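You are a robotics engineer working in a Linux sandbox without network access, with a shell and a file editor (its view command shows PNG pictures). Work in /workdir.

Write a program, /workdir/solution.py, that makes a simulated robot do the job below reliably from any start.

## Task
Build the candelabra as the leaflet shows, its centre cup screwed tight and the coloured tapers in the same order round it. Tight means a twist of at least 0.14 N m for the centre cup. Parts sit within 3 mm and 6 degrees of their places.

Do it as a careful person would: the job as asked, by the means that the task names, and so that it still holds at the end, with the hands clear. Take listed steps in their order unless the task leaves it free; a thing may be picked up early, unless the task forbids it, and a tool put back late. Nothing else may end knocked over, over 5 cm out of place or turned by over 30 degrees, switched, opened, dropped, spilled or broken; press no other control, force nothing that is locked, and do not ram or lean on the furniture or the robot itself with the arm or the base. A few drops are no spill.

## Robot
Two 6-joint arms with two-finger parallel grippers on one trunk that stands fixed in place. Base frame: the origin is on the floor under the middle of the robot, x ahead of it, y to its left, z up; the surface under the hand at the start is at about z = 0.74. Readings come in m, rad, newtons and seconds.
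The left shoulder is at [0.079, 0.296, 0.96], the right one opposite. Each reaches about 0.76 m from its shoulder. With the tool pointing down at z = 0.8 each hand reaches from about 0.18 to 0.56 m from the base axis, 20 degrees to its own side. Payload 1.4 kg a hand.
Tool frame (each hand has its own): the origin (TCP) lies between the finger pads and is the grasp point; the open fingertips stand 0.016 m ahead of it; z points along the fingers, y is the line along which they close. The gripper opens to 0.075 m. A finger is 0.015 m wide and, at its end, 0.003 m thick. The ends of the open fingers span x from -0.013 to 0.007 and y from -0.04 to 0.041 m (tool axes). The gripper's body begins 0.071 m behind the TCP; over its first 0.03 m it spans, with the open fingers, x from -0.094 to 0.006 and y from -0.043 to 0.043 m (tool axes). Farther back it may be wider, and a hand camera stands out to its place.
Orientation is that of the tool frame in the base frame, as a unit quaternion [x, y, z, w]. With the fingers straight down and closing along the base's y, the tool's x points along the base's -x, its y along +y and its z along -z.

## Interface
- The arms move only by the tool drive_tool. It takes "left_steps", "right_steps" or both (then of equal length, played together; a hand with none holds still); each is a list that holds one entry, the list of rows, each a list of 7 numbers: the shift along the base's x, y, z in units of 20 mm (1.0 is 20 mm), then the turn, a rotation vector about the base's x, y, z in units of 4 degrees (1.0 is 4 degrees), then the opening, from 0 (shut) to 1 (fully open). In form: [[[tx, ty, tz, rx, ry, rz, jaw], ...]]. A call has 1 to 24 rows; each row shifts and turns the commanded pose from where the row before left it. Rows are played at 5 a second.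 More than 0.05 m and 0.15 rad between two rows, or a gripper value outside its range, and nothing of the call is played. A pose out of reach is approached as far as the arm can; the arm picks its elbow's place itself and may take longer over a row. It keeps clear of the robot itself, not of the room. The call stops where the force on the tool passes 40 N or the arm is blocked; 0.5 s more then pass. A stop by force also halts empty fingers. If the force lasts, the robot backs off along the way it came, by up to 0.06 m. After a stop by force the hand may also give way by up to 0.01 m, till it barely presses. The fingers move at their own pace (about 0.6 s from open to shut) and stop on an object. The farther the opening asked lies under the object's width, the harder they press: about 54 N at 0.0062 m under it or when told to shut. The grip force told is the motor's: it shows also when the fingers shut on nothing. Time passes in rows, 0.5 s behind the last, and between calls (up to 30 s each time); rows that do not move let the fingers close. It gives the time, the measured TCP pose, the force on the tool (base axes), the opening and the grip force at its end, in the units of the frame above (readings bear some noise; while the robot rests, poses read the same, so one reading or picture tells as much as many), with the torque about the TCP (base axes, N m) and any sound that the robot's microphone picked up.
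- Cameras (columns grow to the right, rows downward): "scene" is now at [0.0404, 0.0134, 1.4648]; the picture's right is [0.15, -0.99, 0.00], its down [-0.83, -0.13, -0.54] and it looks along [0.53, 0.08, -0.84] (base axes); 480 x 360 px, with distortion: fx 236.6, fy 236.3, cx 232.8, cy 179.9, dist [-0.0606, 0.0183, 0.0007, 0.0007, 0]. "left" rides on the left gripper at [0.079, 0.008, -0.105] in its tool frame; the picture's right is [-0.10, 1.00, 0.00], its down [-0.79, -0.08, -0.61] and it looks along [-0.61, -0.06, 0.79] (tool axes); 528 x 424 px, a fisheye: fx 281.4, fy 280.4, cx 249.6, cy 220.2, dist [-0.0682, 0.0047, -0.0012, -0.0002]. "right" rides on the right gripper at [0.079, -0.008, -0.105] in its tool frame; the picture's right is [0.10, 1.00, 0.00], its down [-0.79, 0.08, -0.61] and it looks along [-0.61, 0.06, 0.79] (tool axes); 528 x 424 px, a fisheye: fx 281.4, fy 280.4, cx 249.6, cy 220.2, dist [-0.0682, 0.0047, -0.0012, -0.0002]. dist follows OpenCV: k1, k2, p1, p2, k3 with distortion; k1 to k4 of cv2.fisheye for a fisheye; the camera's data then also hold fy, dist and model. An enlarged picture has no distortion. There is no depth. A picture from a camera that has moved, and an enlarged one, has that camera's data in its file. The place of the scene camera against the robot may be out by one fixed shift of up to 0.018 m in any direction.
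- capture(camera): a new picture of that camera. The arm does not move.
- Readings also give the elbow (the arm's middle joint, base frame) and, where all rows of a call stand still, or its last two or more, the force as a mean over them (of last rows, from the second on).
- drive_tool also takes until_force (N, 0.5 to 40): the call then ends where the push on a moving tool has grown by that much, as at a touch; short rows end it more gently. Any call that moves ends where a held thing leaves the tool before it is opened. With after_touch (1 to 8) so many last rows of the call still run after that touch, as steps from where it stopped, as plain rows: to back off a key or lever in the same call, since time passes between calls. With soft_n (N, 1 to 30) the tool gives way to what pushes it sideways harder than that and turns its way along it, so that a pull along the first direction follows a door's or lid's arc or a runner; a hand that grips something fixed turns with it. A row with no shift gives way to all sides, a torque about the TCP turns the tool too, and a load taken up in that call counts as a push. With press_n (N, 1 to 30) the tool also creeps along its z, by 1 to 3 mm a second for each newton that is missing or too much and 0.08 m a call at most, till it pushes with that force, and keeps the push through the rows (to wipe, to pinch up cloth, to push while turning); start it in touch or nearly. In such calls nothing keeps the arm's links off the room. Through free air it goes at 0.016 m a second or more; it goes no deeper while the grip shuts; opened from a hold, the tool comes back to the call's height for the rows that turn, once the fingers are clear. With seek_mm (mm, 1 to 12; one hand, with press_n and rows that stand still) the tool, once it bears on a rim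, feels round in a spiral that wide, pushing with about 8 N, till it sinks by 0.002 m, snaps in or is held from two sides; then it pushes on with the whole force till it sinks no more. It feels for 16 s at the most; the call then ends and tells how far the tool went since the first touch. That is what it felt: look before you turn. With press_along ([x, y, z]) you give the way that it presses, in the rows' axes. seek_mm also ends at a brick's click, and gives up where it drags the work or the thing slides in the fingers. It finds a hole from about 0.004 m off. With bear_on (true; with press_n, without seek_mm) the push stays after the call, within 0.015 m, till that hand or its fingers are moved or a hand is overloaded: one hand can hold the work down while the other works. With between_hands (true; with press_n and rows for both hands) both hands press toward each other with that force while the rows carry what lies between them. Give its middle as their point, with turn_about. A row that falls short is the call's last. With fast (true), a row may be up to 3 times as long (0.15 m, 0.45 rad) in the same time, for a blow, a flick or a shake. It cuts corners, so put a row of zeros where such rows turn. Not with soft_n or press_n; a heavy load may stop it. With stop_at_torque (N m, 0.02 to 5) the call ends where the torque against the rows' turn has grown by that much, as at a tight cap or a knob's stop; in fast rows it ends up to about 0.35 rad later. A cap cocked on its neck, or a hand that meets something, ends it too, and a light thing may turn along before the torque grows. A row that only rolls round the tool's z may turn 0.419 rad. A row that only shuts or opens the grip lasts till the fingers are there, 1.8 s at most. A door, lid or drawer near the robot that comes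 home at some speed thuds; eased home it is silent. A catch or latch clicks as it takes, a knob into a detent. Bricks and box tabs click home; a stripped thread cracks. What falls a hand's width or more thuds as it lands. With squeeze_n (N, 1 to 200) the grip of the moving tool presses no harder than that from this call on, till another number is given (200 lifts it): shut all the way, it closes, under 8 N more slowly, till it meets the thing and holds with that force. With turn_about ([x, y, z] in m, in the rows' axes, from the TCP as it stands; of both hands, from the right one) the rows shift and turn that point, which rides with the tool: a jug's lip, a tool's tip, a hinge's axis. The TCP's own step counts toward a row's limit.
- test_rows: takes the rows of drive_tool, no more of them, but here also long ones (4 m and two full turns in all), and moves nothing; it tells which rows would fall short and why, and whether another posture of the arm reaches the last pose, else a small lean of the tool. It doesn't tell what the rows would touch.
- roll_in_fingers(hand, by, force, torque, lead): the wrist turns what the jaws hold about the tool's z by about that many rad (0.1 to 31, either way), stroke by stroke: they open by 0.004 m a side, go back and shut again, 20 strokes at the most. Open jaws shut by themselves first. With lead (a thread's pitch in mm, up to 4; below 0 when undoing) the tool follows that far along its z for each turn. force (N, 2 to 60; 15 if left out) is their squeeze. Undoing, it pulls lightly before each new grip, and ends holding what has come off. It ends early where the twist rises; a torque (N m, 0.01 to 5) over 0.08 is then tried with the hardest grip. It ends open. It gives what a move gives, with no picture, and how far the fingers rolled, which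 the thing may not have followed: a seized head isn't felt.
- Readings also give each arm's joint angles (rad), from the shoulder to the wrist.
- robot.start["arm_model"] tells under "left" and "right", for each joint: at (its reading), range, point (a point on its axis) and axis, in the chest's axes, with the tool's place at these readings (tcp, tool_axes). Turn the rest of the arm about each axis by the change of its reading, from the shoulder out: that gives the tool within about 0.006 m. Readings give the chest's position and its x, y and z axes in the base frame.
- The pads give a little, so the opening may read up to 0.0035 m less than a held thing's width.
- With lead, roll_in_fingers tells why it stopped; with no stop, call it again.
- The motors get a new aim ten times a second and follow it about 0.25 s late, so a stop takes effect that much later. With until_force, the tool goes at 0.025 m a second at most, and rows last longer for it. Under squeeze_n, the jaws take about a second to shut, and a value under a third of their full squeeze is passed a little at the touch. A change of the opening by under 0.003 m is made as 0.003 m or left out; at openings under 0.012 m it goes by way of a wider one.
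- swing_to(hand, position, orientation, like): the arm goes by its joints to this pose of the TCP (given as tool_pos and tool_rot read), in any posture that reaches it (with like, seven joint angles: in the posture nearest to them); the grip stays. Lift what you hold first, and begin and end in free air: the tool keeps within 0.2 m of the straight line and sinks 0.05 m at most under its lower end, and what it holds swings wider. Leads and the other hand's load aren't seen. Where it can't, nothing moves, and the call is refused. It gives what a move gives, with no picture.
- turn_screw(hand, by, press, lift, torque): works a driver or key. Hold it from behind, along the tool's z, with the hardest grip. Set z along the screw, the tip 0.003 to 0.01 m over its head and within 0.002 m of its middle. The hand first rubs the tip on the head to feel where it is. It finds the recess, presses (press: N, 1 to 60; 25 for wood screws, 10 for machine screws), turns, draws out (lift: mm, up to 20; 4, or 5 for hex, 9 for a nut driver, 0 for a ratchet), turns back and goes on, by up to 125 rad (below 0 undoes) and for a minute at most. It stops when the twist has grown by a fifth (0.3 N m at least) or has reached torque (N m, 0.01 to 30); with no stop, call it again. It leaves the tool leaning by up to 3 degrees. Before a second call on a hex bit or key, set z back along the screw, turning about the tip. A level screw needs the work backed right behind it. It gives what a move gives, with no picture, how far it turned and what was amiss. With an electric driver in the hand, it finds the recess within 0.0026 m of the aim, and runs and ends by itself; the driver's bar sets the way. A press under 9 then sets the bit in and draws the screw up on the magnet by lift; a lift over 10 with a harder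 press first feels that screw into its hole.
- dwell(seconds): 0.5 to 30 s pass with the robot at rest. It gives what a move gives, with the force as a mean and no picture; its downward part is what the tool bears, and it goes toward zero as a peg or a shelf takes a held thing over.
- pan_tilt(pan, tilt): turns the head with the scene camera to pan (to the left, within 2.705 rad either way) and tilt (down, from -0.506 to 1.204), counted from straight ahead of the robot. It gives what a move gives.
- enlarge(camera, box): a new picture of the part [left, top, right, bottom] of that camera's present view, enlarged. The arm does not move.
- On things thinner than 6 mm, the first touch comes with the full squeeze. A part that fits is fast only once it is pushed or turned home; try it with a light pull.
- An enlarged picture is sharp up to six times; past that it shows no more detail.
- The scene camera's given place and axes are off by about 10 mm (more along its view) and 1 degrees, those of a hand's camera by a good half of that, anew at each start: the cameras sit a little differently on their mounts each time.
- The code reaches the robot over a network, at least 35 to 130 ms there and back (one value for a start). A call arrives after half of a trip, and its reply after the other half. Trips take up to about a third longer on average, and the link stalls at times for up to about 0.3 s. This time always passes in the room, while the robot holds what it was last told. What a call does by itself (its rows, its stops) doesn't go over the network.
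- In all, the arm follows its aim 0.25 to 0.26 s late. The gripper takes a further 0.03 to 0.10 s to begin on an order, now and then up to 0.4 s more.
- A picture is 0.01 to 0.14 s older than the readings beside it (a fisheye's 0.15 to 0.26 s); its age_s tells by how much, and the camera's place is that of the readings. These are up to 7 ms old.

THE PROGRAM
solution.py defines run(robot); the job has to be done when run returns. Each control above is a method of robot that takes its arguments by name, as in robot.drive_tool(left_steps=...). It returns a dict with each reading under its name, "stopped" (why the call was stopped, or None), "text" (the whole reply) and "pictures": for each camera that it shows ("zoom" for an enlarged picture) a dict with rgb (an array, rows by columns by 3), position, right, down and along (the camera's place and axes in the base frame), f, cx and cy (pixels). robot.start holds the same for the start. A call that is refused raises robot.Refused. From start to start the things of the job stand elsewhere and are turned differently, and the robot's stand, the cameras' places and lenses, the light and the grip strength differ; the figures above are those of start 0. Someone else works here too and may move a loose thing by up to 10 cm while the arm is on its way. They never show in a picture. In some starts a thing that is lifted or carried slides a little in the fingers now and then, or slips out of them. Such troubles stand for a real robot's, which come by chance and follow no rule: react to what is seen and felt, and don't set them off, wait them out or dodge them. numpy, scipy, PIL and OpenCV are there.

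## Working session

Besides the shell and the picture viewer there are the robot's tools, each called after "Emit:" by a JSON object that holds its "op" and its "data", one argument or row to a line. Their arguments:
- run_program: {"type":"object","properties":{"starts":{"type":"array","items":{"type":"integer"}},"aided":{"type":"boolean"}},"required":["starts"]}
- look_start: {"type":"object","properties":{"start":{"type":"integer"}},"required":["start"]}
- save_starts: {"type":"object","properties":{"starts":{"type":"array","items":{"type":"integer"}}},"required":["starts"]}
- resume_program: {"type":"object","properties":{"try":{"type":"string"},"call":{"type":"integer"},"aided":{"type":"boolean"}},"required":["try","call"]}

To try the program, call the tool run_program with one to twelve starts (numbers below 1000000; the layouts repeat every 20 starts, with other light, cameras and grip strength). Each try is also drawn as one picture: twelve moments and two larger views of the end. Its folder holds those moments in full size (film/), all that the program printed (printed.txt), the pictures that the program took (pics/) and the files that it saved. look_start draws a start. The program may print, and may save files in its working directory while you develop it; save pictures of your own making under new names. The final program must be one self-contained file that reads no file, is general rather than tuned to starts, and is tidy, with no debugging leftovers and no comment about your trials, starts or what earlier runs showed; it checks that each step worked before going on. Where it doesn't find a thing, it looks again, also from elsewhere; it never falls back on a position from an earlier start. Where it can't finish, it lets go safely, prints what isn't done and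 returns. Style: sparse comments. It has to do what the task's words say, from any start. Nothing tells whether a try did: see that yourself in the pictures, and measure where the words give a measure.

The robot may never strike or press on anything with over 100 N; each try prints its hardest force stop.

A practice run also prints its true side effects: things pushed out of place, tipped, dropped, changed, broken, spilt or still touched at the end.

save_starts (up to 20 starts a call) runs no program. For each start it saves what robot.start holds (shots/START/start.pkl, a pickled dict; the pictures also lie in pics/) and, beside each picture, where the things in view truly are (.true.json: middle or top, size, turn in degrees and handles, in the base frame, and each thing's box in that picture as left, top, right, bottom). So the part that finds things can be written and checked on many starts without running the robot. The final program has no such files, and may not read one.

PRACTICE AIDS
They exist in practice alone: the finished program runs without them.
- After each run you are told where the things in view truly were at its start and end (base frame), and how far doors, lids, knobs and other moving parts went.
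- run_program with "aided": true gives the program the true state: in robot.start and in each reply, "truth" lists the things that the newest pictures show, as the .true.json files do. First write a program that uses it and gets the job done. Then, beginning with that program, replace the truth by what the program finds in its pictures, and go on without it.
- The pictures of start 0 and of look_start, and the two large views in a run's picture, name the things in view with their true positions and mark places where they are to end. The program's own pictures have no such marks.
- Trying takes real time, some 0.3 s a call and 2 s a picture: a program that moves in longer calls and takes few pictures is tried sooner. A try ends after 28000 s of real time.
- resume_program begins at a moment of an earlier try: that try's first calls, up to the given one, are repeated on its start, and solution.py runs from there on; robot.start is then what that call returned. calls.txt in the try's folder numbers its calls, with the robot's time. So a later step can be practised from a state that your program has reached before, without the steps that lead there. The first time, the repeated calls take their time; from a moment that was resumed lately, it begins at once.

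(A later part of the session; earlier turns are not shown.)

```bash
cd /workdir && cat src/10_geom.py src/20_shape.py
```

```text
"""Builds the candelabra of the leaflet: arms, centre cup, drip dishes, tapers."""
import functools
import itertools
import math

import cv2
import numpy as np
from scipy.optimize import linear_sum_assignment
from scipy.sparse.csgraph import dijkstra
from scipy.spatial import ConvexHull
from scipy.spatial.transform import Rotation

cv2.setNumThreads(1)

MM = 0.001
DEG = math.pi / 180
TABLE = 0.74
BOARD = TABLE + 8 * MM
EX, EY, UP = np.eye(3)
HANDS = ("left", "right")


class Failed(Exception):
    """A step did not work."""


class Stopped(Failed):
    """The robot ended a move early."""


# ---------------------------------------------------------------- geometry

def norm(v):
    return float(np.linalg.norm(v))


def unit(v):
    v = np.asarray(v, float)
    return v / (np.linalg.norm(v, axis=-1, keepdims=True) + 1e-12)


def wrap(angle, period=2 * math.pi):
    return (angle + period / 2) % period - period / 2


def bearing(v):
    return math.atan2(v[1], v[0])


def heading(angle):
    return np.array([math.cos(angle), math.sin(angle), 0.0])


def skew(v):
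    return np.array([[0, -v[2], v[1]], [v[2], 0, -v[0]], [-v[1], v[0], 0]])


def rot(v):
    return cv2.Rodrigues(np.asarray(v, float))[0]


def log_rot(R):
    axis = np.array([R[2, 1] - R[1, 2], R[0, 2] - R[2, 0], R[1, 0] - R[0, 1]]) / 2
    sine, cosine = norm(axis), (np.trace(R) - 1) / 2
    if cosine < -0.99:
        return Rotation.from_matrix(R).as_rotvec()
    return axis * (math.atan2(sine, cosine) / sine if sine > 1e-9 else 1.0)


def align(a, b):
    """The least rotation that takes direction a to direction b."""
    axis = np.cross(a, b)
    return rot(unit(axis) * math.atan2(norm(axis), np.dot(a, b)))


def pose(R=None, p=(0, 0, 0)):
    T = np.eye(4)
    if R is not None:
        T[:3, :3] = R
    T[:3, 3] = p
    return T


def inv(T):
    return pose(T[:3, :3].T, -T[:3, :3].T @ T[:3, 3])


def apply(T, points):
    return np.asarray(points, float) @ T[:3, :3].T + T[:3, 3]


def shifted(T, by):
    T = np.array(T)
    T[..., :3, 3] += by
    return T


def backed(T, by):
    """A hand's pose, drawn back along its fingers."""
    return shifted(T, -by * T[..., :3, 2])


def levelled(T, z):
    return pose(rot(bearing(T[:3, 0]) * UP), (*T[:2, 3], z))


def nudged(T, step):
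    return pose(rot(step[3:]) @ T[:3, :3], T[:3, 3] + step[:3])


def between(A, B):
    """The shift and turn, in base axes, from pose A to pose B."""
    return np.r_[B[:3, 3] - A[:3, 3], log_rot(B[:3, :3] @ A[:3, :3].T)]


def turned_about(T, point, R):
    return pose(R @ T[:3, :3], point + R @ (T[:3, 3] - point))


def tilt_of(T):
    return math.acos(min(1.0, max(-1.0, T[2, 2])))


def tool_axes(yaw, pitch):
    """Fingers down, leaning by pitch toward yaw, closing along a level line."""
    return rot(yaw * UP) @ rot(-pitch * EY) @ np.diag([-1.0, 1.0, -1.0])


class Picture:
    """A picture, and the pose of its camera on the body that carries it."""

    def __init__(self, data, carrier, mount):
        self.rgb = np.asarray(data["rgb"])
        self.height, self.width = self.rgb.shape[:2]
        self.f = np.array([data["f"], data.get("fy", data["f"])])
        self.centre = np.array([data["cx"], data["cy"]])
        self.model, self.dist = data.get("model"), data.get("dist")
        self.carrier, self.mount = carrier, mount
        self.layers = {}

    @staticmethod
    def stated_pose(data):
        axes = np.array([data["right"], data["down"], data["along"]], float).T
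        return pose(Rotation.from_matrix(axes).as_matrix(), data["position"])

    @property
    def T(self):
        return self.carrier.T @ self.mount

    def to_pixels(self, c):
        x = c[..., :2] / np.maximum(c[..., 2:], 1e-3)
        if self.model == "fisheye":
            r = np.hypot(c[..., :1], c[..., 1:2]) + 1e-12
            angle = np.arctan2(r, c[..., 2:])
            x = c[..., :2] / r * angle * (1 + self.dist[0] * angle ** 2 + self.dist[1] * angle ** 4)
        elif self.model:
            r2 = (x ** 2).sum(-1, keepdims=True)
            x = x * (1 + self.dist[0] * r2 + self.dist[1] * r2 ** 2)
        return x * self.f + self.centre

    def project(self, points):
        return self.to_pixels(apply(inv(self.T), points))

    def rays(self, pixels):
        bent = (np.asarray(pixels, float) - self.centre) / self.f
        x = bent
        for _ in range(6 if self.model else 0):
            r2 = (x ** 2).sum(-1, keepdims=True)
            x = bent / (1 + self.dist[0] * r2 + self.dist[1] * r2 ** 2)
        return unit(np.concatenate([x, np.ones_like(x[..., :1])], -1)) @ self.T[:3, :3].T

    def on_level(self, pixels, z):
        rays, eye = self.rays(pixels), self.T[:3, 3]
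        return eye + rays * (z - eye[2]) / np.minimum(rays[..., 2:], -0.05)

    def holds(self, pixels, margin=0):
        return ((pixels >= margin) & (pixels <= np.array([self.width, self.height]) - 1 - margin)).all(-1)

    def smooth(self):
        if "smooth" not in self.layers:
            self.layers["smooth"] = cv2.GaussianBlur(self.rgb.astype(np.float32), (0, 0), 0.7)
        return self.layers["smooth"]


def sample(image, pixels):
    pixels = np.asarray(pixels, np.float32)
    grid = pixels.reshape(len(pixels), -1, 2)
    values = cv2.remap(image, grid, None, cv2.INTER_LINEAR, borderMode=cv2.BORDER_REPLICATE)
    return values.reshape(pixels.shape[:-1] + image.shape[2:])
# ---------------------------------------------------------------- shapes

OUTLINE, CREASE, HOLE, FAINT = range(4)


class Shape:
    """Turned profiles, convex blocks and a bent tube, with the edges they show a camera."""

    def __init__(self, tint=None, spacing=1.5 * MM):
        self.tint, self.spacing = tint, spacing
        self.cones, self.blocks, self.tube, self.pieces = np.zeros((0, 6)), [], None, []
        self.fixed = np.zeros((0, 7))
        self.solids = []

    def path(self, points, kind, closed=False):
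        """An edge; a hole lies to its left."""
        points = np.asarray(points, float)
        points = np.vstack([points, points[:1]]) if closed else points
        along = np.r_[0, np.cumsum(np.linalg.norm(np.diff(points, axis=0), axis=1))]
        count = max(2, int(along[-1] / self.spacing))
        at = (np.arange(count) + 0.5) * along[-1] / count
        i = np.searchsorted(along, at) - 1
        tangents = unit(points[i + 1] - points[i])
        places = points[i] + tangents * (at - along[i])[:, None]
        self.fixed = np.vstack([self.fixed, np.c_[places, tangents, np.full(count, kind)]])
        return self

    def circle(self, r, z, kind, x=0.0, lobes=0, depth=0.0):
        a = np.linspace(0, 2 * math.pi, 192, endpoint=False)
        r = r - depth * np.abs(np.sin(lobes * a / 2))
        return self.path(np.c_[x + r * np.cos(a), r * np.sin(a), np.full(len(a), z)], kind, True)

    def turned(self, profile, x=0.0, creases=(), plain=()):
        """A profile of (radius, height) points in mm; plain ones give no edges."""
        profile = np.array(profile, float) * MM
        a = np.linspace(0, 2 * math.pi, 20, endpoint=False)
        rings = [np.c_[x + r * np.cos(a), r * np.sin(a), np.full(20, z)] for r, z in profile]
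        for i, (r, z) in enumerate(profile):
            if r > 0 and i not in plain:
                self.circle(r, z, CREASE if i in creases else OUTLINE, x)
            if i:
                r0, z0 = profile[i - 1]
                limb = not (i in plain and i - 1 in plain)
                self.cones = np.vstack([self.cones, [x, r0, z0, r, z, limb]])
                if abs(z - z0) > 0.4 * MM:
                    self.pieces.append(np.vstack(rings[i - 1:i + 1]))
        return self

    def block(self, corners, kind=OUTLINE):
        corners = np.asarray(corners, float)
        hull = ConvexHull(corners)
        self.blocks.append(np.unique(hull.equations.round(6), axis=0))
        self.pieces.append(corners)
        for i, face in enumerate(hull.simplices if kind is not None else ()):
            for k, j in enumerate(hull.neighbors[i]):
                if j > i and hull.equations[i, :3] @ hull.equations[j, :3] < 0.97:
                    self.path(corners[np.delete(face, k)], kind)
        return self

    def box(self, low, high, kind=OUTLINE):
        return self.block(np.array(list(itertools.product(*zip(low, high)))) * MM, kind)

    def bent(self, points, radius):
        self.tube = (np.asarray(points, float), radius)
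        cube = unit(np.array([c for c in itertools.product((-1, 0, 1), repeat=3) if any(c)])) * radius
        self.pieces += [np.vstack([a + cube, b + cube]) for a, b in zip(points, points[1:])]
        return self

    def rod(self, a, b, radius):
        """A cylinder, in mm, for others to keep clear of."""
        a, b = np.array(a) * MM, np.array(b) * MM
        self.solids.append((pose(align(UP, unit(b - a)), (a + b) / 2), np.array([0, 0, norm(b - a) / 2]), radius * MM))
        return self

    def slab(self, low, high):
        """A box, in mm, for others to keep clear of."""
        low, high = np.array(low) * MM, np.array(high) * MM
        self.solids.append((pose(None, (low + high) / 2), (high - low) / 2, 0.0))
        return self

    def done(self):
        self.hull = np.vstack(self.pieces)
        self.hull = self.hull[ConvexHull(self.hull).vertices]
        self.middle = (self.hull.min(0) + self.hull.max(0)) / 2
        self.radius = np.linalg.norm(self.hull - self.middle, axis=1).max() * 1.02
        return self

    def edges(self, eye):
        """Rows of place, tangent and kind, for an eye given in the shape's frame."""
        rows = [self.fixed]
        for x, r0, z0, r1, z1, limb in self.cones:
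            if not limb or abs(z1 - z0) < 1.2 * MM:
                continue
            cosine = (r0 + (r1 - r0) * (eye[2] - z0) / (z1 - z0)) / math.hypot(eye[0] - x, eye[1])
            if abs(cosine) >= 1:
                continue
            count = max(1, int(math.hypot(r1 - r0, z1 - z0) / self.spacing))
            share = ((np.arange(count) + 0.5) / count)[:, None]
            for side in (-1, 1):
                out = heading(math.atan2(eye[1], eye[0] - x) + side * math.acos(cosine))
                a, b = x * EX + r0 * out + z0 * UP, x * EX + r1 * out + z1 * UP
                rows.append(np.c_[a + share * (b - a), np.tile(np.r_[unit(b - a), OUTLINE], (count, 1))])
        if self.tube:
            points, radius = self.tube
            steps = np.diff(points, axis=0)
            places = np.vstack([points[:-1] + share * steps for share in (0.17, 0.5, 0.83)])
            tangents = np.tile(unit(steps), (3, 1))
            out = unit(np.cross(tangents, places - eye)) * radius
            rows += [np.c_[places + side * out, tangents, np.full(len(out), OUTLINE)] for side in (-1, 1)]
        return np.vstack(rows)

    def depth(self, eye, rays):
        """How far each ray from the eye goes till it meets the shape."""
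        found = np.full(len(rays), np.inf)
        to_middle = self.middle - eye
        near = to_middle @ to_middle - (rays @ to_middle) ** 2 < self.radius ** 2
        d = rays[near]
        if not len(d):
            return found
        hits = []
        with np.errstate(all="ignore"):
            if len(self.cones):
                x, r0, z0, r1, z1, _ = self.cones.T
                z1 = np.where(abs(z1 - z0) < 1e-5, z0 + 1e-5, z1)
                slope = (r1 - r0) / (z1 - z0)
                r_eye, dz = r0 + slope * (eye[2] - z0), d[:, 2:]
                a = (d[:, :2] ** 2).sum(1, keepdims=True) - (slope * dz) ** 2
                b = d[:, :1] * (eye[0] - x) + d[:, 1:2] * eye[1] - r_eye * slope * dz
                root = np.sqrt(b * b - a * ((eye[0] - x) ** 2 + eye[1] ** 2 - r_eye ** 2))
                for t in ((root - b) / a, (-root - b) / a):
                    z = eye[2] + t * dz
                    hits.append(np.where(((z - z0) * (z - z1) <= 0) & (t > 0), t, np.inf).min(1))
            for planes in self.blocks:
                rate = d @ planes[:, :3].T
                t = -(planes[:, :3] @ eye + planes[:, 3]) / rate
                enter, leave = np.where(rate < 0, t, 0).max(1), np.where(rate > 0, t, np.inf).min(1)
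                hits.append(np.where(enter < leave, enter, np.inf))
            if self.tube:
                points, radius = self.tube
                a, step = points[:-1] - eye, np.diff(points, axis=0)
                da, ds = d @ a.T, d @ step.T
                aa, a_s, ss = (a * a).sum(1), (a * step).sum(1), (step * step).sum(1)
                share = np.clip((da * ds - a_s) / (ss - ds * ds + 1e-12), 0, 1)
                t = da + share * ds
                inside = radius ** 2 - (aa + 2 * share * a_s + share * share * ss - t * t)
                hits.append(np.where(inside > 0, t - np.sqrt(inside), np.inf).min(1))
        found[near] = np.min(hits, axis=0)
        return found


class Body:
    """A thing with a pose in the base frame; one that sits on another has its seat there."""

    def __init__(self, name, shape, T, doubt=None, on=None, seat=None):
        self.name, self.shape, self.T, self.doubt = name, shape, T, doubt
        self.on, self.seat, self.match = on, seat, 0.0

    @property
    def p(self):
        return self.T[:3, 3]

    def point(self, local):
        return apply(self.T, local)

    def middle(self):
        return self.point(self.shape.middle)


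def skin(pieces, spacing):
    """Points spread over the surfaces of convex pieces."""
    corners, rest = [], []
    for piece in pieces:
        hull = ConvexHull(piece)
        corners.append(piece[hull.vertices])
        a, b = piece[hull.simplices.ravel()], piece[np.roll(hull.simplices, 1, 1).ravel()]
        count = int(np.linalg.norm(a - b, axis=1).max() / spacing) + 2
        rest += [a + share * (b - a) for share in np.linspace(0, 1, count + 1)[1:-1]]
    points = np.vstack(corners + rest)
    return points[np.unique(np.floor(points / spacing), axis=0, return_index=True)[1]]
```

```bash
cd /workdir && cat src/30_fit.py src/40_parts.py
```

```text
# ---------------------------------------------------------------- fitting shapes to pictures

def brass_tint(rgb):
    r, g, b = rgb[..., 0], rgb[..., 1], rgb[..., 2]
    return np.clip(5.0 * ((0.5 * r + 0.5 * np.minimum(g, r) - b) / (r + g + b + 45) - 0.06), 0, 1.3)


def black_tint(rgb):
    high, low = rgb.max(-1), rgb.min(-1)
    return np.clip(1.35 - (high - low) / 28 - np.maximum(high - 170, 0) / 90, 0, 1)


def wood_tint(rgb):
    return np.clip(0.4 + 6 * (rgb[..., 0] - rgb[..., 1]) / (rgb.sum(-1) + 45), 0, 1)


def wax_tint(colour):
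    wanted = (np.array(colour, np.float32) + 5) / (sum(colour) + 15)

    def tint(rgb):
        share = (rgb + 5) / (rgb.sum(-1, keepdims=True) + 15)
        return np.clip(1.15 - 5 * np.linalg.norm(share - wanted, axis=-1), 0, 1)
    return tint


def greenish(rgb):
    return (rgb[..., 1] > 1.03 * rgb[..., 0]) & (rgb[..., 1] > 1.05 * rgb[..., 2])


def colour_gain(rgb):
    """What makes the green of the table the same for each camera."""
    green = rgb[greenish(cv2.blur(rgb, (5, 5))) & (rgb[..., 1] > 60)]
    return np.array([112, 145, 119]) / np.median(green, axis=0) if len(green) > 2000 else np.ones(3)


def darkness(rgb):
    return -0.55 * np.log(rgb.sum(-1) + 60)


def slopes_of(picture, tint):
    """Where a tint rises in a picture, at half size, as vectors of length under one."""
    if tint not in picture.layers:
        small = cv2.resize(picture.rgb, None, fx=0.5, fy=0.5, interpolation=cv2.INTER_AREA)
        level = cv2.GaussianBlur(tint(small.astype(np.float32)).astype(np.float32), (0, 0), 1.3)
        field = np.dstack(np.gradient(level)[::-1])
        field /= np.linalg.norm(field, axis=-1, keepdims=True) + 0.035
        field[[0, -1]] = field[:, [0, -1]] = 0
        picture.layers[tint] = field
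    return picture.layers[tint]


def peaks_of(score, count, apart):
    top = np.argwhere(score >= cv2.dilate(score, np.ones((apart, apart), np.uint8)))
    return top[np.argsort(-score[tuple(top.T)])[:count]]


class Tie:
    """What is believed of a body's pose, on its own or relative to another body."""

    def __init__(self, body, spread, on=None, T=None):
        self.body, self.on = body, on
        self.T = T if T is not None else body.T.copy() if on is None else inv(on.T) @ body.T
        spread = np.asarray(spread, float)
        self.weight = np.diag(spread ** -2.0) if spread.ndim == 1 else np.linalg.inv(spread)

    def linear(self):
        """The error in the believed pose's axes, and how it grows with each body's nudge."""
        believed = self.T if self.on is None else self.on.T @ self.T
        back = np.kron(np.eye(2), believed[:3, :3].T)
        slopes = {self.body: back}
        if self.on is not None:
            lever = np.eye(6)
            lever[:3, 3:] = -skew(self.body.p - self.on.p)
            slopes[self.on] = -back @ lever
        return back @ between(believed, self.body.T), slopes


def spread(shift, turn):
    """Standard deviations along and about x, y and z, from mm and degrees."""
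    return np.r_[np.ones(3) * shift * MM, np.ones(3) * turn * DEG]


class Edges:
    """The edges of one body that a picture should show."""

    def __init__(self, picture, body, others, most=420):
        self.picture, self.body = picture, body
        eye = picture.T[:3, 3]
        rows = body.shape.edges(apply(inv(body.T), eye))
        self.local, self.tangent, self.kind = rows[:, :3], rows[:, 3:6], rows[:, 6]
        self.side = np.zeros(len(rows))
        pixels, normals, seen_from = self.view()
        self.keep(picture.holds(pixels, 4) & (seen_from[:, 2] > 0.03))
        self.keep(np.arange(len(self.local)) % (len(self.local) // (3 * most) + 1) == 0)
        pixels, normals, seen_from = self.view()
        distance = np.linalg.norm(seen_from, axis=1)
        close = np.maximum(0.35 * MM * picture.f[0] / distance, 0.5)[:, None]
        probes = pixels + normals * np.array([-close, close, -close - 2.2, close + 2.2])
        rays = picture.rays(probes.reshape(-1, 2))
        bodies = [body] + [b for b in others if b is not body]
        depths = np.array([b.shape.depth(apply(inv(b.T), eye), rays @ b.T[:3, :3]) for b in bodies])
        depths = depths.reshape(len(bodies), 4, -1)
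        first = depths.min(0)
        owner = np.where(np.isfinite(first), depths.argmin(0), -1)
        covered = (owner[2:] > 0) & (first[2:] < distance - 3 * MM)
        visible = (first[:2].max(0) > distance - 1.5 * MM) & ~covered.any(0)
        own = owner == 0
        border = (own[0] != own[1]) & (own[0] == own[2]) & (own[1] == own[3])
        alike = np.array([b.shape.tint is body.shape.tint for b in bodies] + [False])
        against_other = ~alike[np.where(own[2], owner[3], owner[2])]
        self.side = np.where(border & against_other & (self.kind != FAINT), np.where(own[0], -1.0, 1.0), 0.0)
        step = np.abs(np.minimum(first[0], 9) - np.minimum(first[1], 9)) > 8 * MM
        inner = own[2] & own[3] & ((self.kind != OUTLINE) | step)
        self.keep(visible & (border | inner | (self.kind == FAINT)))
        self.keep(np.arange(len(self.local)) % (len(self.local) // most + 1) == 0)
        self.offsets = self.strengths = None

    def keep(self, which):
        self.local, self.tangent = self.local[which], self.tangent[which]
        self.kind, self.side = self.kind[which], self.side[which]

    def view(self):
        to_camera = inv(self.picture.T) @ self.body.T
        c = apply(to_camera, self.local)
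        pixels = self.picture.to_pixels(c)
        along = unit(self.picture.to_pixels(c + 1e-4 * self.tangent @ to_camera[:3, :3].T) - pixels)
        return pixels, np.c_[along[:, 1], -along[:, 0]], c

    def response(self, reach):
        """How much each step across each edge looks like that edge."""
        pixels, normals, _ = self.view()
        steps = np.arange(-reach - 4, reach + 5)
        lines = pixels[:, None] + steps[:, None] * normals[:, None]
        along = np.c_[-normals[:, 1], normals[:, 0]][:, None]
        strips = [sample(self.picture.smooth(), lines + k * along) for k in (-1.2, 1.2)]
        colour = (strips[0] + strips[1]) / 2
        return pixels, normals, self.likeness(colour, self.picture.holds(lines[:, 3:-3], 1))

    def likeness(self, colour, inside):
        change = np.linalg.norm(colour[:, 4:-2] - colour[:, 2:-4], axis=-1)
        strength = change / (change + 22)
        tint = self.body.shape.tint(colour)
        rise = (tint[:, 6:] + tint[:, 5:-1] - tint[:, 1:-5] - tint[:, :-6]) / 2
        fitting = np.where(self.side[:, None] == 0, 0.6, np.clip(0.35 + 2.2 * self.side[:, None] * rise, 0.06, 1))
        light = colour.sum(-1)
        darkens = (light[:, 1:-5] - light[:, 5:-1]) / (light[:, 1:-5] + light[:, 5:-1] + 30)
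        fitting = np.where(self.kind[:, None] == HOLE, np.clip(0.2 + 3.5 * darkens, 0.03, 1.2), fitting)
        return change, strength * fitting * inside

    def search(self, reach):
        """Keeps the three likeliest places of each edge."""
        self.pixels, self.normals, (change, score) = self.response(reach)
        before, at, after = change[:, :-2], change[:, 1:-1], change[:, 2:]
        peaks = np.where((at >= before) & (at > after), score[:, 1:-1], 0)
        fine = np.clip((before - after) / (2 * np.minimum(before - 2 * at + after, -1e-6)), -0.5, 0.5)
        places = np.arange(-reach, reach + 1) + fine
        best = np.argsort(-peaks * np.exp(-0.5 * (places / reach) ** 2), axis=1)[:, :3]
        self.offsets = np.take_along_axis(places, best, 1)
        self.strengths = np.take_along_axis(peaks, best, 1)

    def votes(self, shifts):
        """How well the edges fit the picture under each shift, given in double pixels."""
        pixels, normals, _ = self.view()
        total = np.zeros(shifts.shape[:-1], np.float32)
        for tint, sign in ((self.body.shape.tint, self.side), (darkness, 1.0 * (self.kind == HOLE))):
            used = np.flatnonzero(sign)[::len(sign) // 130 + 1]
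            if len(used):
                field = slopes_of(self.picture, tint)
                at = np.rint((pixels[used] - 0.5) / 2).astype(int)[:, None, None] + shifts
                met = field[np.clip(at[..., 1], 0, len(field) - 1), np.clip(at[..., 0], 0, field.shape[1] - 1)]
                way = (normals[used] * sign[used, None]).astype(np.float32)[:, None, None]
                total += (np.maximum((met * way).sum(-1), 0) ** 2).sum(0) * (len(sign) // 130 + 1)
        return total

    def linear(self, width):
        """Residuals in pixels, their weights, and how they follow a shift of each point."""
        pixels, _, c = self.view()
        gaps = self.offsets - ((pixels - self.pixels) * self.normals).sum(1, keepdims=True)
        odds = self.strengths ** 2 * np.exp(-0.5 * (gaps / width) ** 2)
        total = odds.sum(1) + 1e-12
        weight = total / (total + 0.06)
        nf = self.normals * self.picture.f
        slope = np.c_[nf, -(nf * c[:, :2]).sum(1) / c[:, 2]] / c[:, 2:]
        return (odds * gaps).sum(1) / total, weight, slope @ self.picture.T[:3, :3].T


class Fit:
    """Moves the tied bodies till their edges lie on those in the pictures."""

    def __init__(self, pictures, shown, ties, hiding=()):
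        self.pictures, self.shown, self.ties = pictures, list(shown), ties
        self.others = self.shown + [b for b in hiding if b not in self.shown]
        self.free = list(dict.fromkeys(tie.body for tie in ties))
        self.slot = {b: slice(6 * i, 6 * i + 6) for i, b in enumerate(self.free)}
        self.edges, self.covariance, self.strain = [], None, 0.0

    def trace(self, most=420):
        pairs = [(p, b) for p in self.pictures for b in self.shown if in_sight(p, b)]
        edges = [Edges(p, b, [o for o in self.others if in_sight(p, o)], most) for p, b in pairs]
        self.edges = [e for e in edges if len(e.local) > 3]

    def rows(self, picture, seen, points, slope):
        J = np.zeros((len(slope), 6 * len(self.free)))
        for body, sign in ((seen, 1), (picture.carrier, -1)):
            if body in self.slot:
                J[:, self.slot[body]] += sign * np.c_[slope, np.cross(points - body.p, slope)]
        return J

    def normal_equations(self, width, noise):
        size = 6 * len(self.free)
        H, g, self.strain = np.zeros((size, size)), np.zeros(size), 0.0
        for tie in self.ties:
            error, slopes = tie.linear()
            J = np.zeros((6, size))
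            for body, slope in slopes.items():
                if body in self.slot:
                    J[:, self.slot[body]] = slope
            H += J.T @ tie.weight @ J
            g -= J.T @ tie.weight @ error
            self.strain += error @ tie.weight @ error
        for edges in self.edges:
            gaps, weight, slope = edges.linear(width)
            J = self.rows(edges.picture, edges.body, edges.body.point(edges.local), slope)
            weight = weight / (1.3 * noise ** 2 + (0.25 * MM) ** 2 * (slope ** 2).sum(1))
            # A whole outline may show a little wider or narrower than it is.
            outward = weight * edges.side
            swell = J.T @ outward
            loose = outward @ edges.side + 1 / (0.04 + (0.08 * MM) ** 2 * (slope ** 2).sum(1).mean())
            H += J.T @ (J * weight[:, None]) - np.outer(swell, swell) / loose
            g += J.T @ (weight * gaps) - swell * (outward @ gaps) / loose
        return H, g

    def descend(self, width, noise):
        for _ in range(3):
            H, g = self.normal_equations(width, noise)
            step = np.linalg.solve(H, g)
            for body in self.free:
                body.T = nudged(body.T, step[self.slot[body]])
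        self.covariance = np.linalg.inv(H)

    def refine(self, widths=(5, 3, 1.8, 1.1, 0.8), most=420):
        for i, width in enumerate(widths):
            if i % 2 == 0:
                self.trace(most)
            for edges in self.edges:
                edges.search(int(2.2 * width + 2))
            self.descend(width, width)
        self.grade()
        return self

    def poses(self):
        return [b.T.copy() for b in self.free]

    def restore(self, poses):
        for body, T in zip(self.free, poses):
            body.T = T.copy()

    def merit(self):
        return self.match - 0.002 * self.strain

    def slack(self, picture, body, point):
        """How many pixels a point of a body may be off, going by the ties alone."""
        self.edges = []
        slope = picture.T[:3, :2].T * picture.f[0] / norm(point - picture.T[:3, 3])
        J = self.rows(picture, body, point, slope)
        return math.sqrt(np.diag(J @ np.linalg.solve(self.normal_equations(1, 1)[0], J.T)).max())

    def seek(self, picture, group, reach, tries=3):
        """Looks for a group of bodies up to reach pixels from where they are believed to be."""
        self.trace(260)
        wanted = [e for e in self.edges if e.picture is picture and e.body in group]
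        if not wanted:
            return self
        steps = np.arange(-int(reach / 2), int(reach / 2) + 1)
        shifts = np.dstack(np.meshgrid(steps, steps))
        score = sum(e.votes(shifts) for e in wanted) * np.exp(-0.9 * (shifts ** 2).sum(-1) / reach ** 2)
        peaks = peaks_of(score.astype(np.float32), tries, 7)
        peaks = [k for k in peaks if score[tuple(k)] >= 0.72 * score[tuple(peaks[0])]]
        start, results = self.poses(), []
        for peak in peaks:
            self.restore(start)
            self.edges = wanted
            for edges in wanted:
                edges.pixels, edges.normals, _ = edges.view()
                edges.offsets = edges.normals @ (2.0 * shifts[tuple(peak)])[:, None]
                edges.strengths = np.full(edges.offsets.shape, 1.0)
            self.descend(reach, 8)
            self.refine((5, 3, 1.6), 200)
            results.append((self.merit(), self.poses()))
        self.restore(max(results, key=lambda r: r[0])[1])
        return self

    def grade(self):
        """Gives each body the share of its edges that were found in place."""
        self.found, self.sought = dict.fromkeys(self.shown, 0.0), dict.fromkeys(self.shown, 0)
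        for edges in self.edges:
            self.found[edges.body] += edges.linear(1.0)[1].sum()
            self.sought[edges.body] += len(edges.local)
        for body in self.shown:
            body.match = self.found[body] / (self.sought[body] + 5)
        self.match = sum(self.found.values()) / (sum(self.sought.values()) + 5)

    def spread_of(self, body, on=None):
        """The covariance of a body's pose in its own axes, alone or relative to another."""
        J = np.zeros((6, 6 * len(self.free)))
        for b, slope in Tie(body, np.ones(6), on).linear()[1].items():
            if b in self.slot:
                J[:, self.slot[b]] = slope
        return J @ self.covariance @ J.T


def in_sight(picture, body):
    c = apply(inv(picture.T), body.middle())
    if c[2] < 0.02:
        return c[2] > -body.shape.radius and norm(c) < 2 * body.shape.radius
    size = 1.3 * picture.f[0] * body.shape.radius * norm(c) / c[2] ** 2
    return bool(picture.holds(picture.to_pixels(c), -size))
# ---------------------------------------------------------------- the parts (sizes in mm)

WAX = {"white": (195, 198, 180), "blue": (40, 60, 133), "pink": (185, 105, 128),
       "orange": (189, 85, 17), "yellow": (196, 139, 8), "teal": (26, 111, 106)}
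HUB_TOP, SOCKET_OUT, SOCKET_HALF, STUD_TOP = 87.6, 20.0, 5.0, 108.1
TENON, BLOCK_TOP, ARM_LENGTH = 20.0, 9.7, 88.5
ARM_CUP_TOP, CENTRE_CUP_TOP, CUP_WALL, CUP_DEPTH = 45.1, 60.0, 19.4, 18.0
CUP_SEAT, THREAD, PITCH = 100.6, 5.0, 1.25
DISH_HEIGHT, DISH_RADIUS, TAPER_RADIUS = 12.2, 27.6, 10.25


def with_cup(shape, lower, top, x=0.0):
    """Adds a flanged candle cup on top of the lower profile."""
    flange, count = top - CUP_WALL, len(lower)
    profile = [(17.9, flange - 3.7), (18.4, flange - 3.3), (18.4, flange), (13.8, flange), (13.7, top - 0.8),
               (12.9, top), (11.3, top), (10.8, top - 0.5), (10.8, top - CUP_DEPTH), (0, top - CUP_DEPTH)]
    shape.turned(lower + profile, x * MM, plain=[count + i for i in (3, 6, 7, 8)])
    shape.circle(10.8 * MM, (top - 0.4) * MM, HOLE, x * MM)
    return shape.rod((x, 0, flange), (x, 0, top), 14).rod((x, 0, flange - 6), (x, 0, flange), 18.4)


def arm_shape():
    shape = Shape(brass_tint)
    levels = ((4.65, 0), (4.65, 1 - TENON), (3.65, -TENON))
    shape.block(np.array([(a * w, b * w, z) for a in (-1, 1) for b in (-1, 1) for w, z in levels]) * MM)
    shape.box((-4.3, -4.68, 0), (16, 4.68, BLOCK_TOP))
    bends = [(14, 5.45), (22, 4.3), (30, 3.3), (39, 0.9), (49, -2.4), (59, -5.3), (68, -5.8), (76, -3.4),
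             (82.7, 1.2), (86.7, 8), (89, 18)]
    tube = np.array([(x, 0, z) for x, z in bends])
    shape.bent(tube * MM, 3.53 * MM)
    for a, b in ((0, 2), (2, 6), (6, 8), (8, 10)):
        shape.rod(tube[a], tube[b], 4.3)
    shape.slab((-4.7, -4.7, 0), (16, 4.7, BLOCK_TOP)).slab((-4.7, -4.7, -TENON), (4.7, 4.7, 0))
    return with_cup(shape, [(0, 17), (5, 17)], ARM_CUP_TOP, ARM_LENGTH).done()


def centre_cup_shape():
    shape = Shape(brass_tint).rod((0, 0, 0), (0, 0, 11), 26).rod((0, 0, 11), (0, 0, 35), 8.5)
    return with_cup(shape.circle(26 * MM, 8.25 * MM, CREASE), [(0, 0), (26, 0), (26, 8.2), (8.3, 14), (8.3, 32)], CENTRE_CUP_TOP).done()


def foot_shape():
    shape = Shape(brass_tint)
    shape.turned([(26, 24.4), (25, 24.9), (10, 34.4), (10, 40), (14, 50), (14, 63.7), (32.1, 63.7),
                  (32.1, HUB_TOP), (9, HUB_TOP), (9, 98.1), (3.4, 98.1), (3.4, STUD_TOP - 0.7), (2.7, STUD_TOP),
                  (0, STUD_TOP)], creases=(7, 9), plain=(1, 2, 3, 4, 5, 8, 10))
    square = np.array([(1, 1, 0), (-1, 1, 0), (-1, -1, 0), (1, -1, 0)]) * SOCKET_HALF * MM
    for k in range(5):
        shape.path(apply(socket_pose(k), square), HOLE, True)
    shape.circle(72 * MM, 24.5 * MM, FAINT)
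    for low, high, radius in ((0, 25, 75), (25, 64, 20), (64, HUB_TOP, 32.3), (HUB_TOP, 98, 9), (98, STUD_TOP, 3.5)):
        shape.rod((0, 0, low), (0, 0, high), radius)
    return shape.done()


def socket_pose(k):
    return pose(rot(k * 72 * DEG * UP)) @ pose(None, np.array([SOCKET_OUT, 0, HUB_TOP]) * MM)


def dish_shape():
    """Its wall mirrors what is near, so only the hole and the rim give edges."""
    shape = Shape(black_tint)
    shape.turned([(14.4, 0), (26.3, 0), (DISH_RADIUS, DISH_HEIGHT), (25, DISH_HEIGHT), (24.3, 1.4), (14.4, 1.4), (14.4, 0)],
                 plain=(1, 2, 3, 4, 6))
    shape.circle(DISH_RADIUS * MM, DISH_HEIGHT * MM, CREASE).circle(25 * MM, DISH_HEIGHT * MM, HOLE)
    return shape.rod((0, 0, 0), (0, 0, DISH_HEIGHT), DISH_RADIUS).done()


def taper_shape(colour):
    shape = Shape(wax_tint(colour))
    shape.turned([(0, 0), (9.3, 0), (TAPER_RADIUS, 1.5), (10.2, 68), (9.05, 99.5), (3.2, 107.6), (0, 107.6)])
    return shape.rod((0, 0, 0), (0, 0, 104), TAPER_RADIUS).rod((0, 0, 104), (0, 0, 118), 3).done()


def board_shape(half, low, high):
    """A board with a block on it that holds parts."""
    shape = Shape(wood_tint, 3 * MM).box((-half[0], -half[1], 0), (*half, 8)).box(low, high, CREASE)
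    shape.half = np.array(half) * MM
    return shape.slab(low, high).done()


# Sections of a finger: z, the two x, the inner face, the outer face at each x.
FINGER = np.array([(16, 4.6, -5.6, 0.2, 2.9, 0.8), (4, 6.8, -14.5, -0.2, 3.3, 3.4), (-10, 6.2, -26.5, 0.2, 6.8, 5.5),
                   (-25, 6.6, -37.9, 0.7, 10.8, 11), (-42, 6.4, -51.1, 1.2, 19, 19.5),
                   (-58, 7, -88, 3.4, 22.5, 24), (-71, 5.5, -92.3, 3.4, 23.4, 23)])


def finger_sections(width, side):
    return np.array([[(x, side * (width / 2 + y), z) for x, y in ((x0, inner), (x0, out0), (x1, out1), (x1, inner))]
                     for z, x0, x1, inner, out0, out1 in FINGER]) * MM


@functools.lru_cache(None)
def gripper_shape(width):
    shape = Shape(black_tint, 2 * MM)
    for side in (-1, 1):
        sections = finger_sections(width, side)
        shape.path(sections[0], OUTLINE, True)
        for a, b in zip(sections, sections[1:]):
            shape.block(np.vstack([a, b]), None)
            for k in range(4):
                shape.path([a[k], b[k]], OUTLINE)
    shape.box((-94, -43, -101), (6, 43, -71), None)
    shape.turned([(0, -101), (32, -101), (32, -290), (0, -290)], -44 * MM, plain=range(4))
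    return shape.slab((-94, -62, -101), (6, 62, 16)).slab((-130, -45, -290), (92, 45, -90)).done()


@functools.lru_cache(None)
def gripper_skin(width):
    """Groups of points that stand for the gripper when it keeps clear of things."""
    groups = []
    for side in (-1, 1):
        sections = finger_sections(width, side)
        pieces = [np.vstack(pair) for pair in zip(sections, sections[1:])]
        groups += [np.vstack([sections[0], skin(pieces[:3], 7 * MM)]), skin(pieces[3:], 15 * MM)]
    boxes = [((-94, -45, -101), (6, 45, -71)), ((-125, -40, -290), (-10, 40, -200)), ((-80, -34, -200), (-10, 34, -101)),
             ((-12, -16, -125), (66, 16, -105)), ((62, -25, -125), (97, 25, -88))]
    corners = [np.array(list(itertools.product(*zip(low, high)))) * MM for low, high in boxes]
    return groups + [skin([c], size * MM) for c, size in zip(corners, (18, 35, 25, 18, 16))]


ARM, CENTRE_CUP, FOOT, DISH = arm_shape(), centre_cup_shape(), foot_shape(), dish_shape()
TAPERS = {name: taper_shape(colour) for name, colour in WAX.items()}
RACK = board_shape((132.4, 108.2), (-124.5, -35.5, 8), (124.5, -5.7, 29.7))
TRAY = board_shape((142.5, 123.8), (34.4, -94.4, 8), (134.2, 94.4, 23.3))
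```

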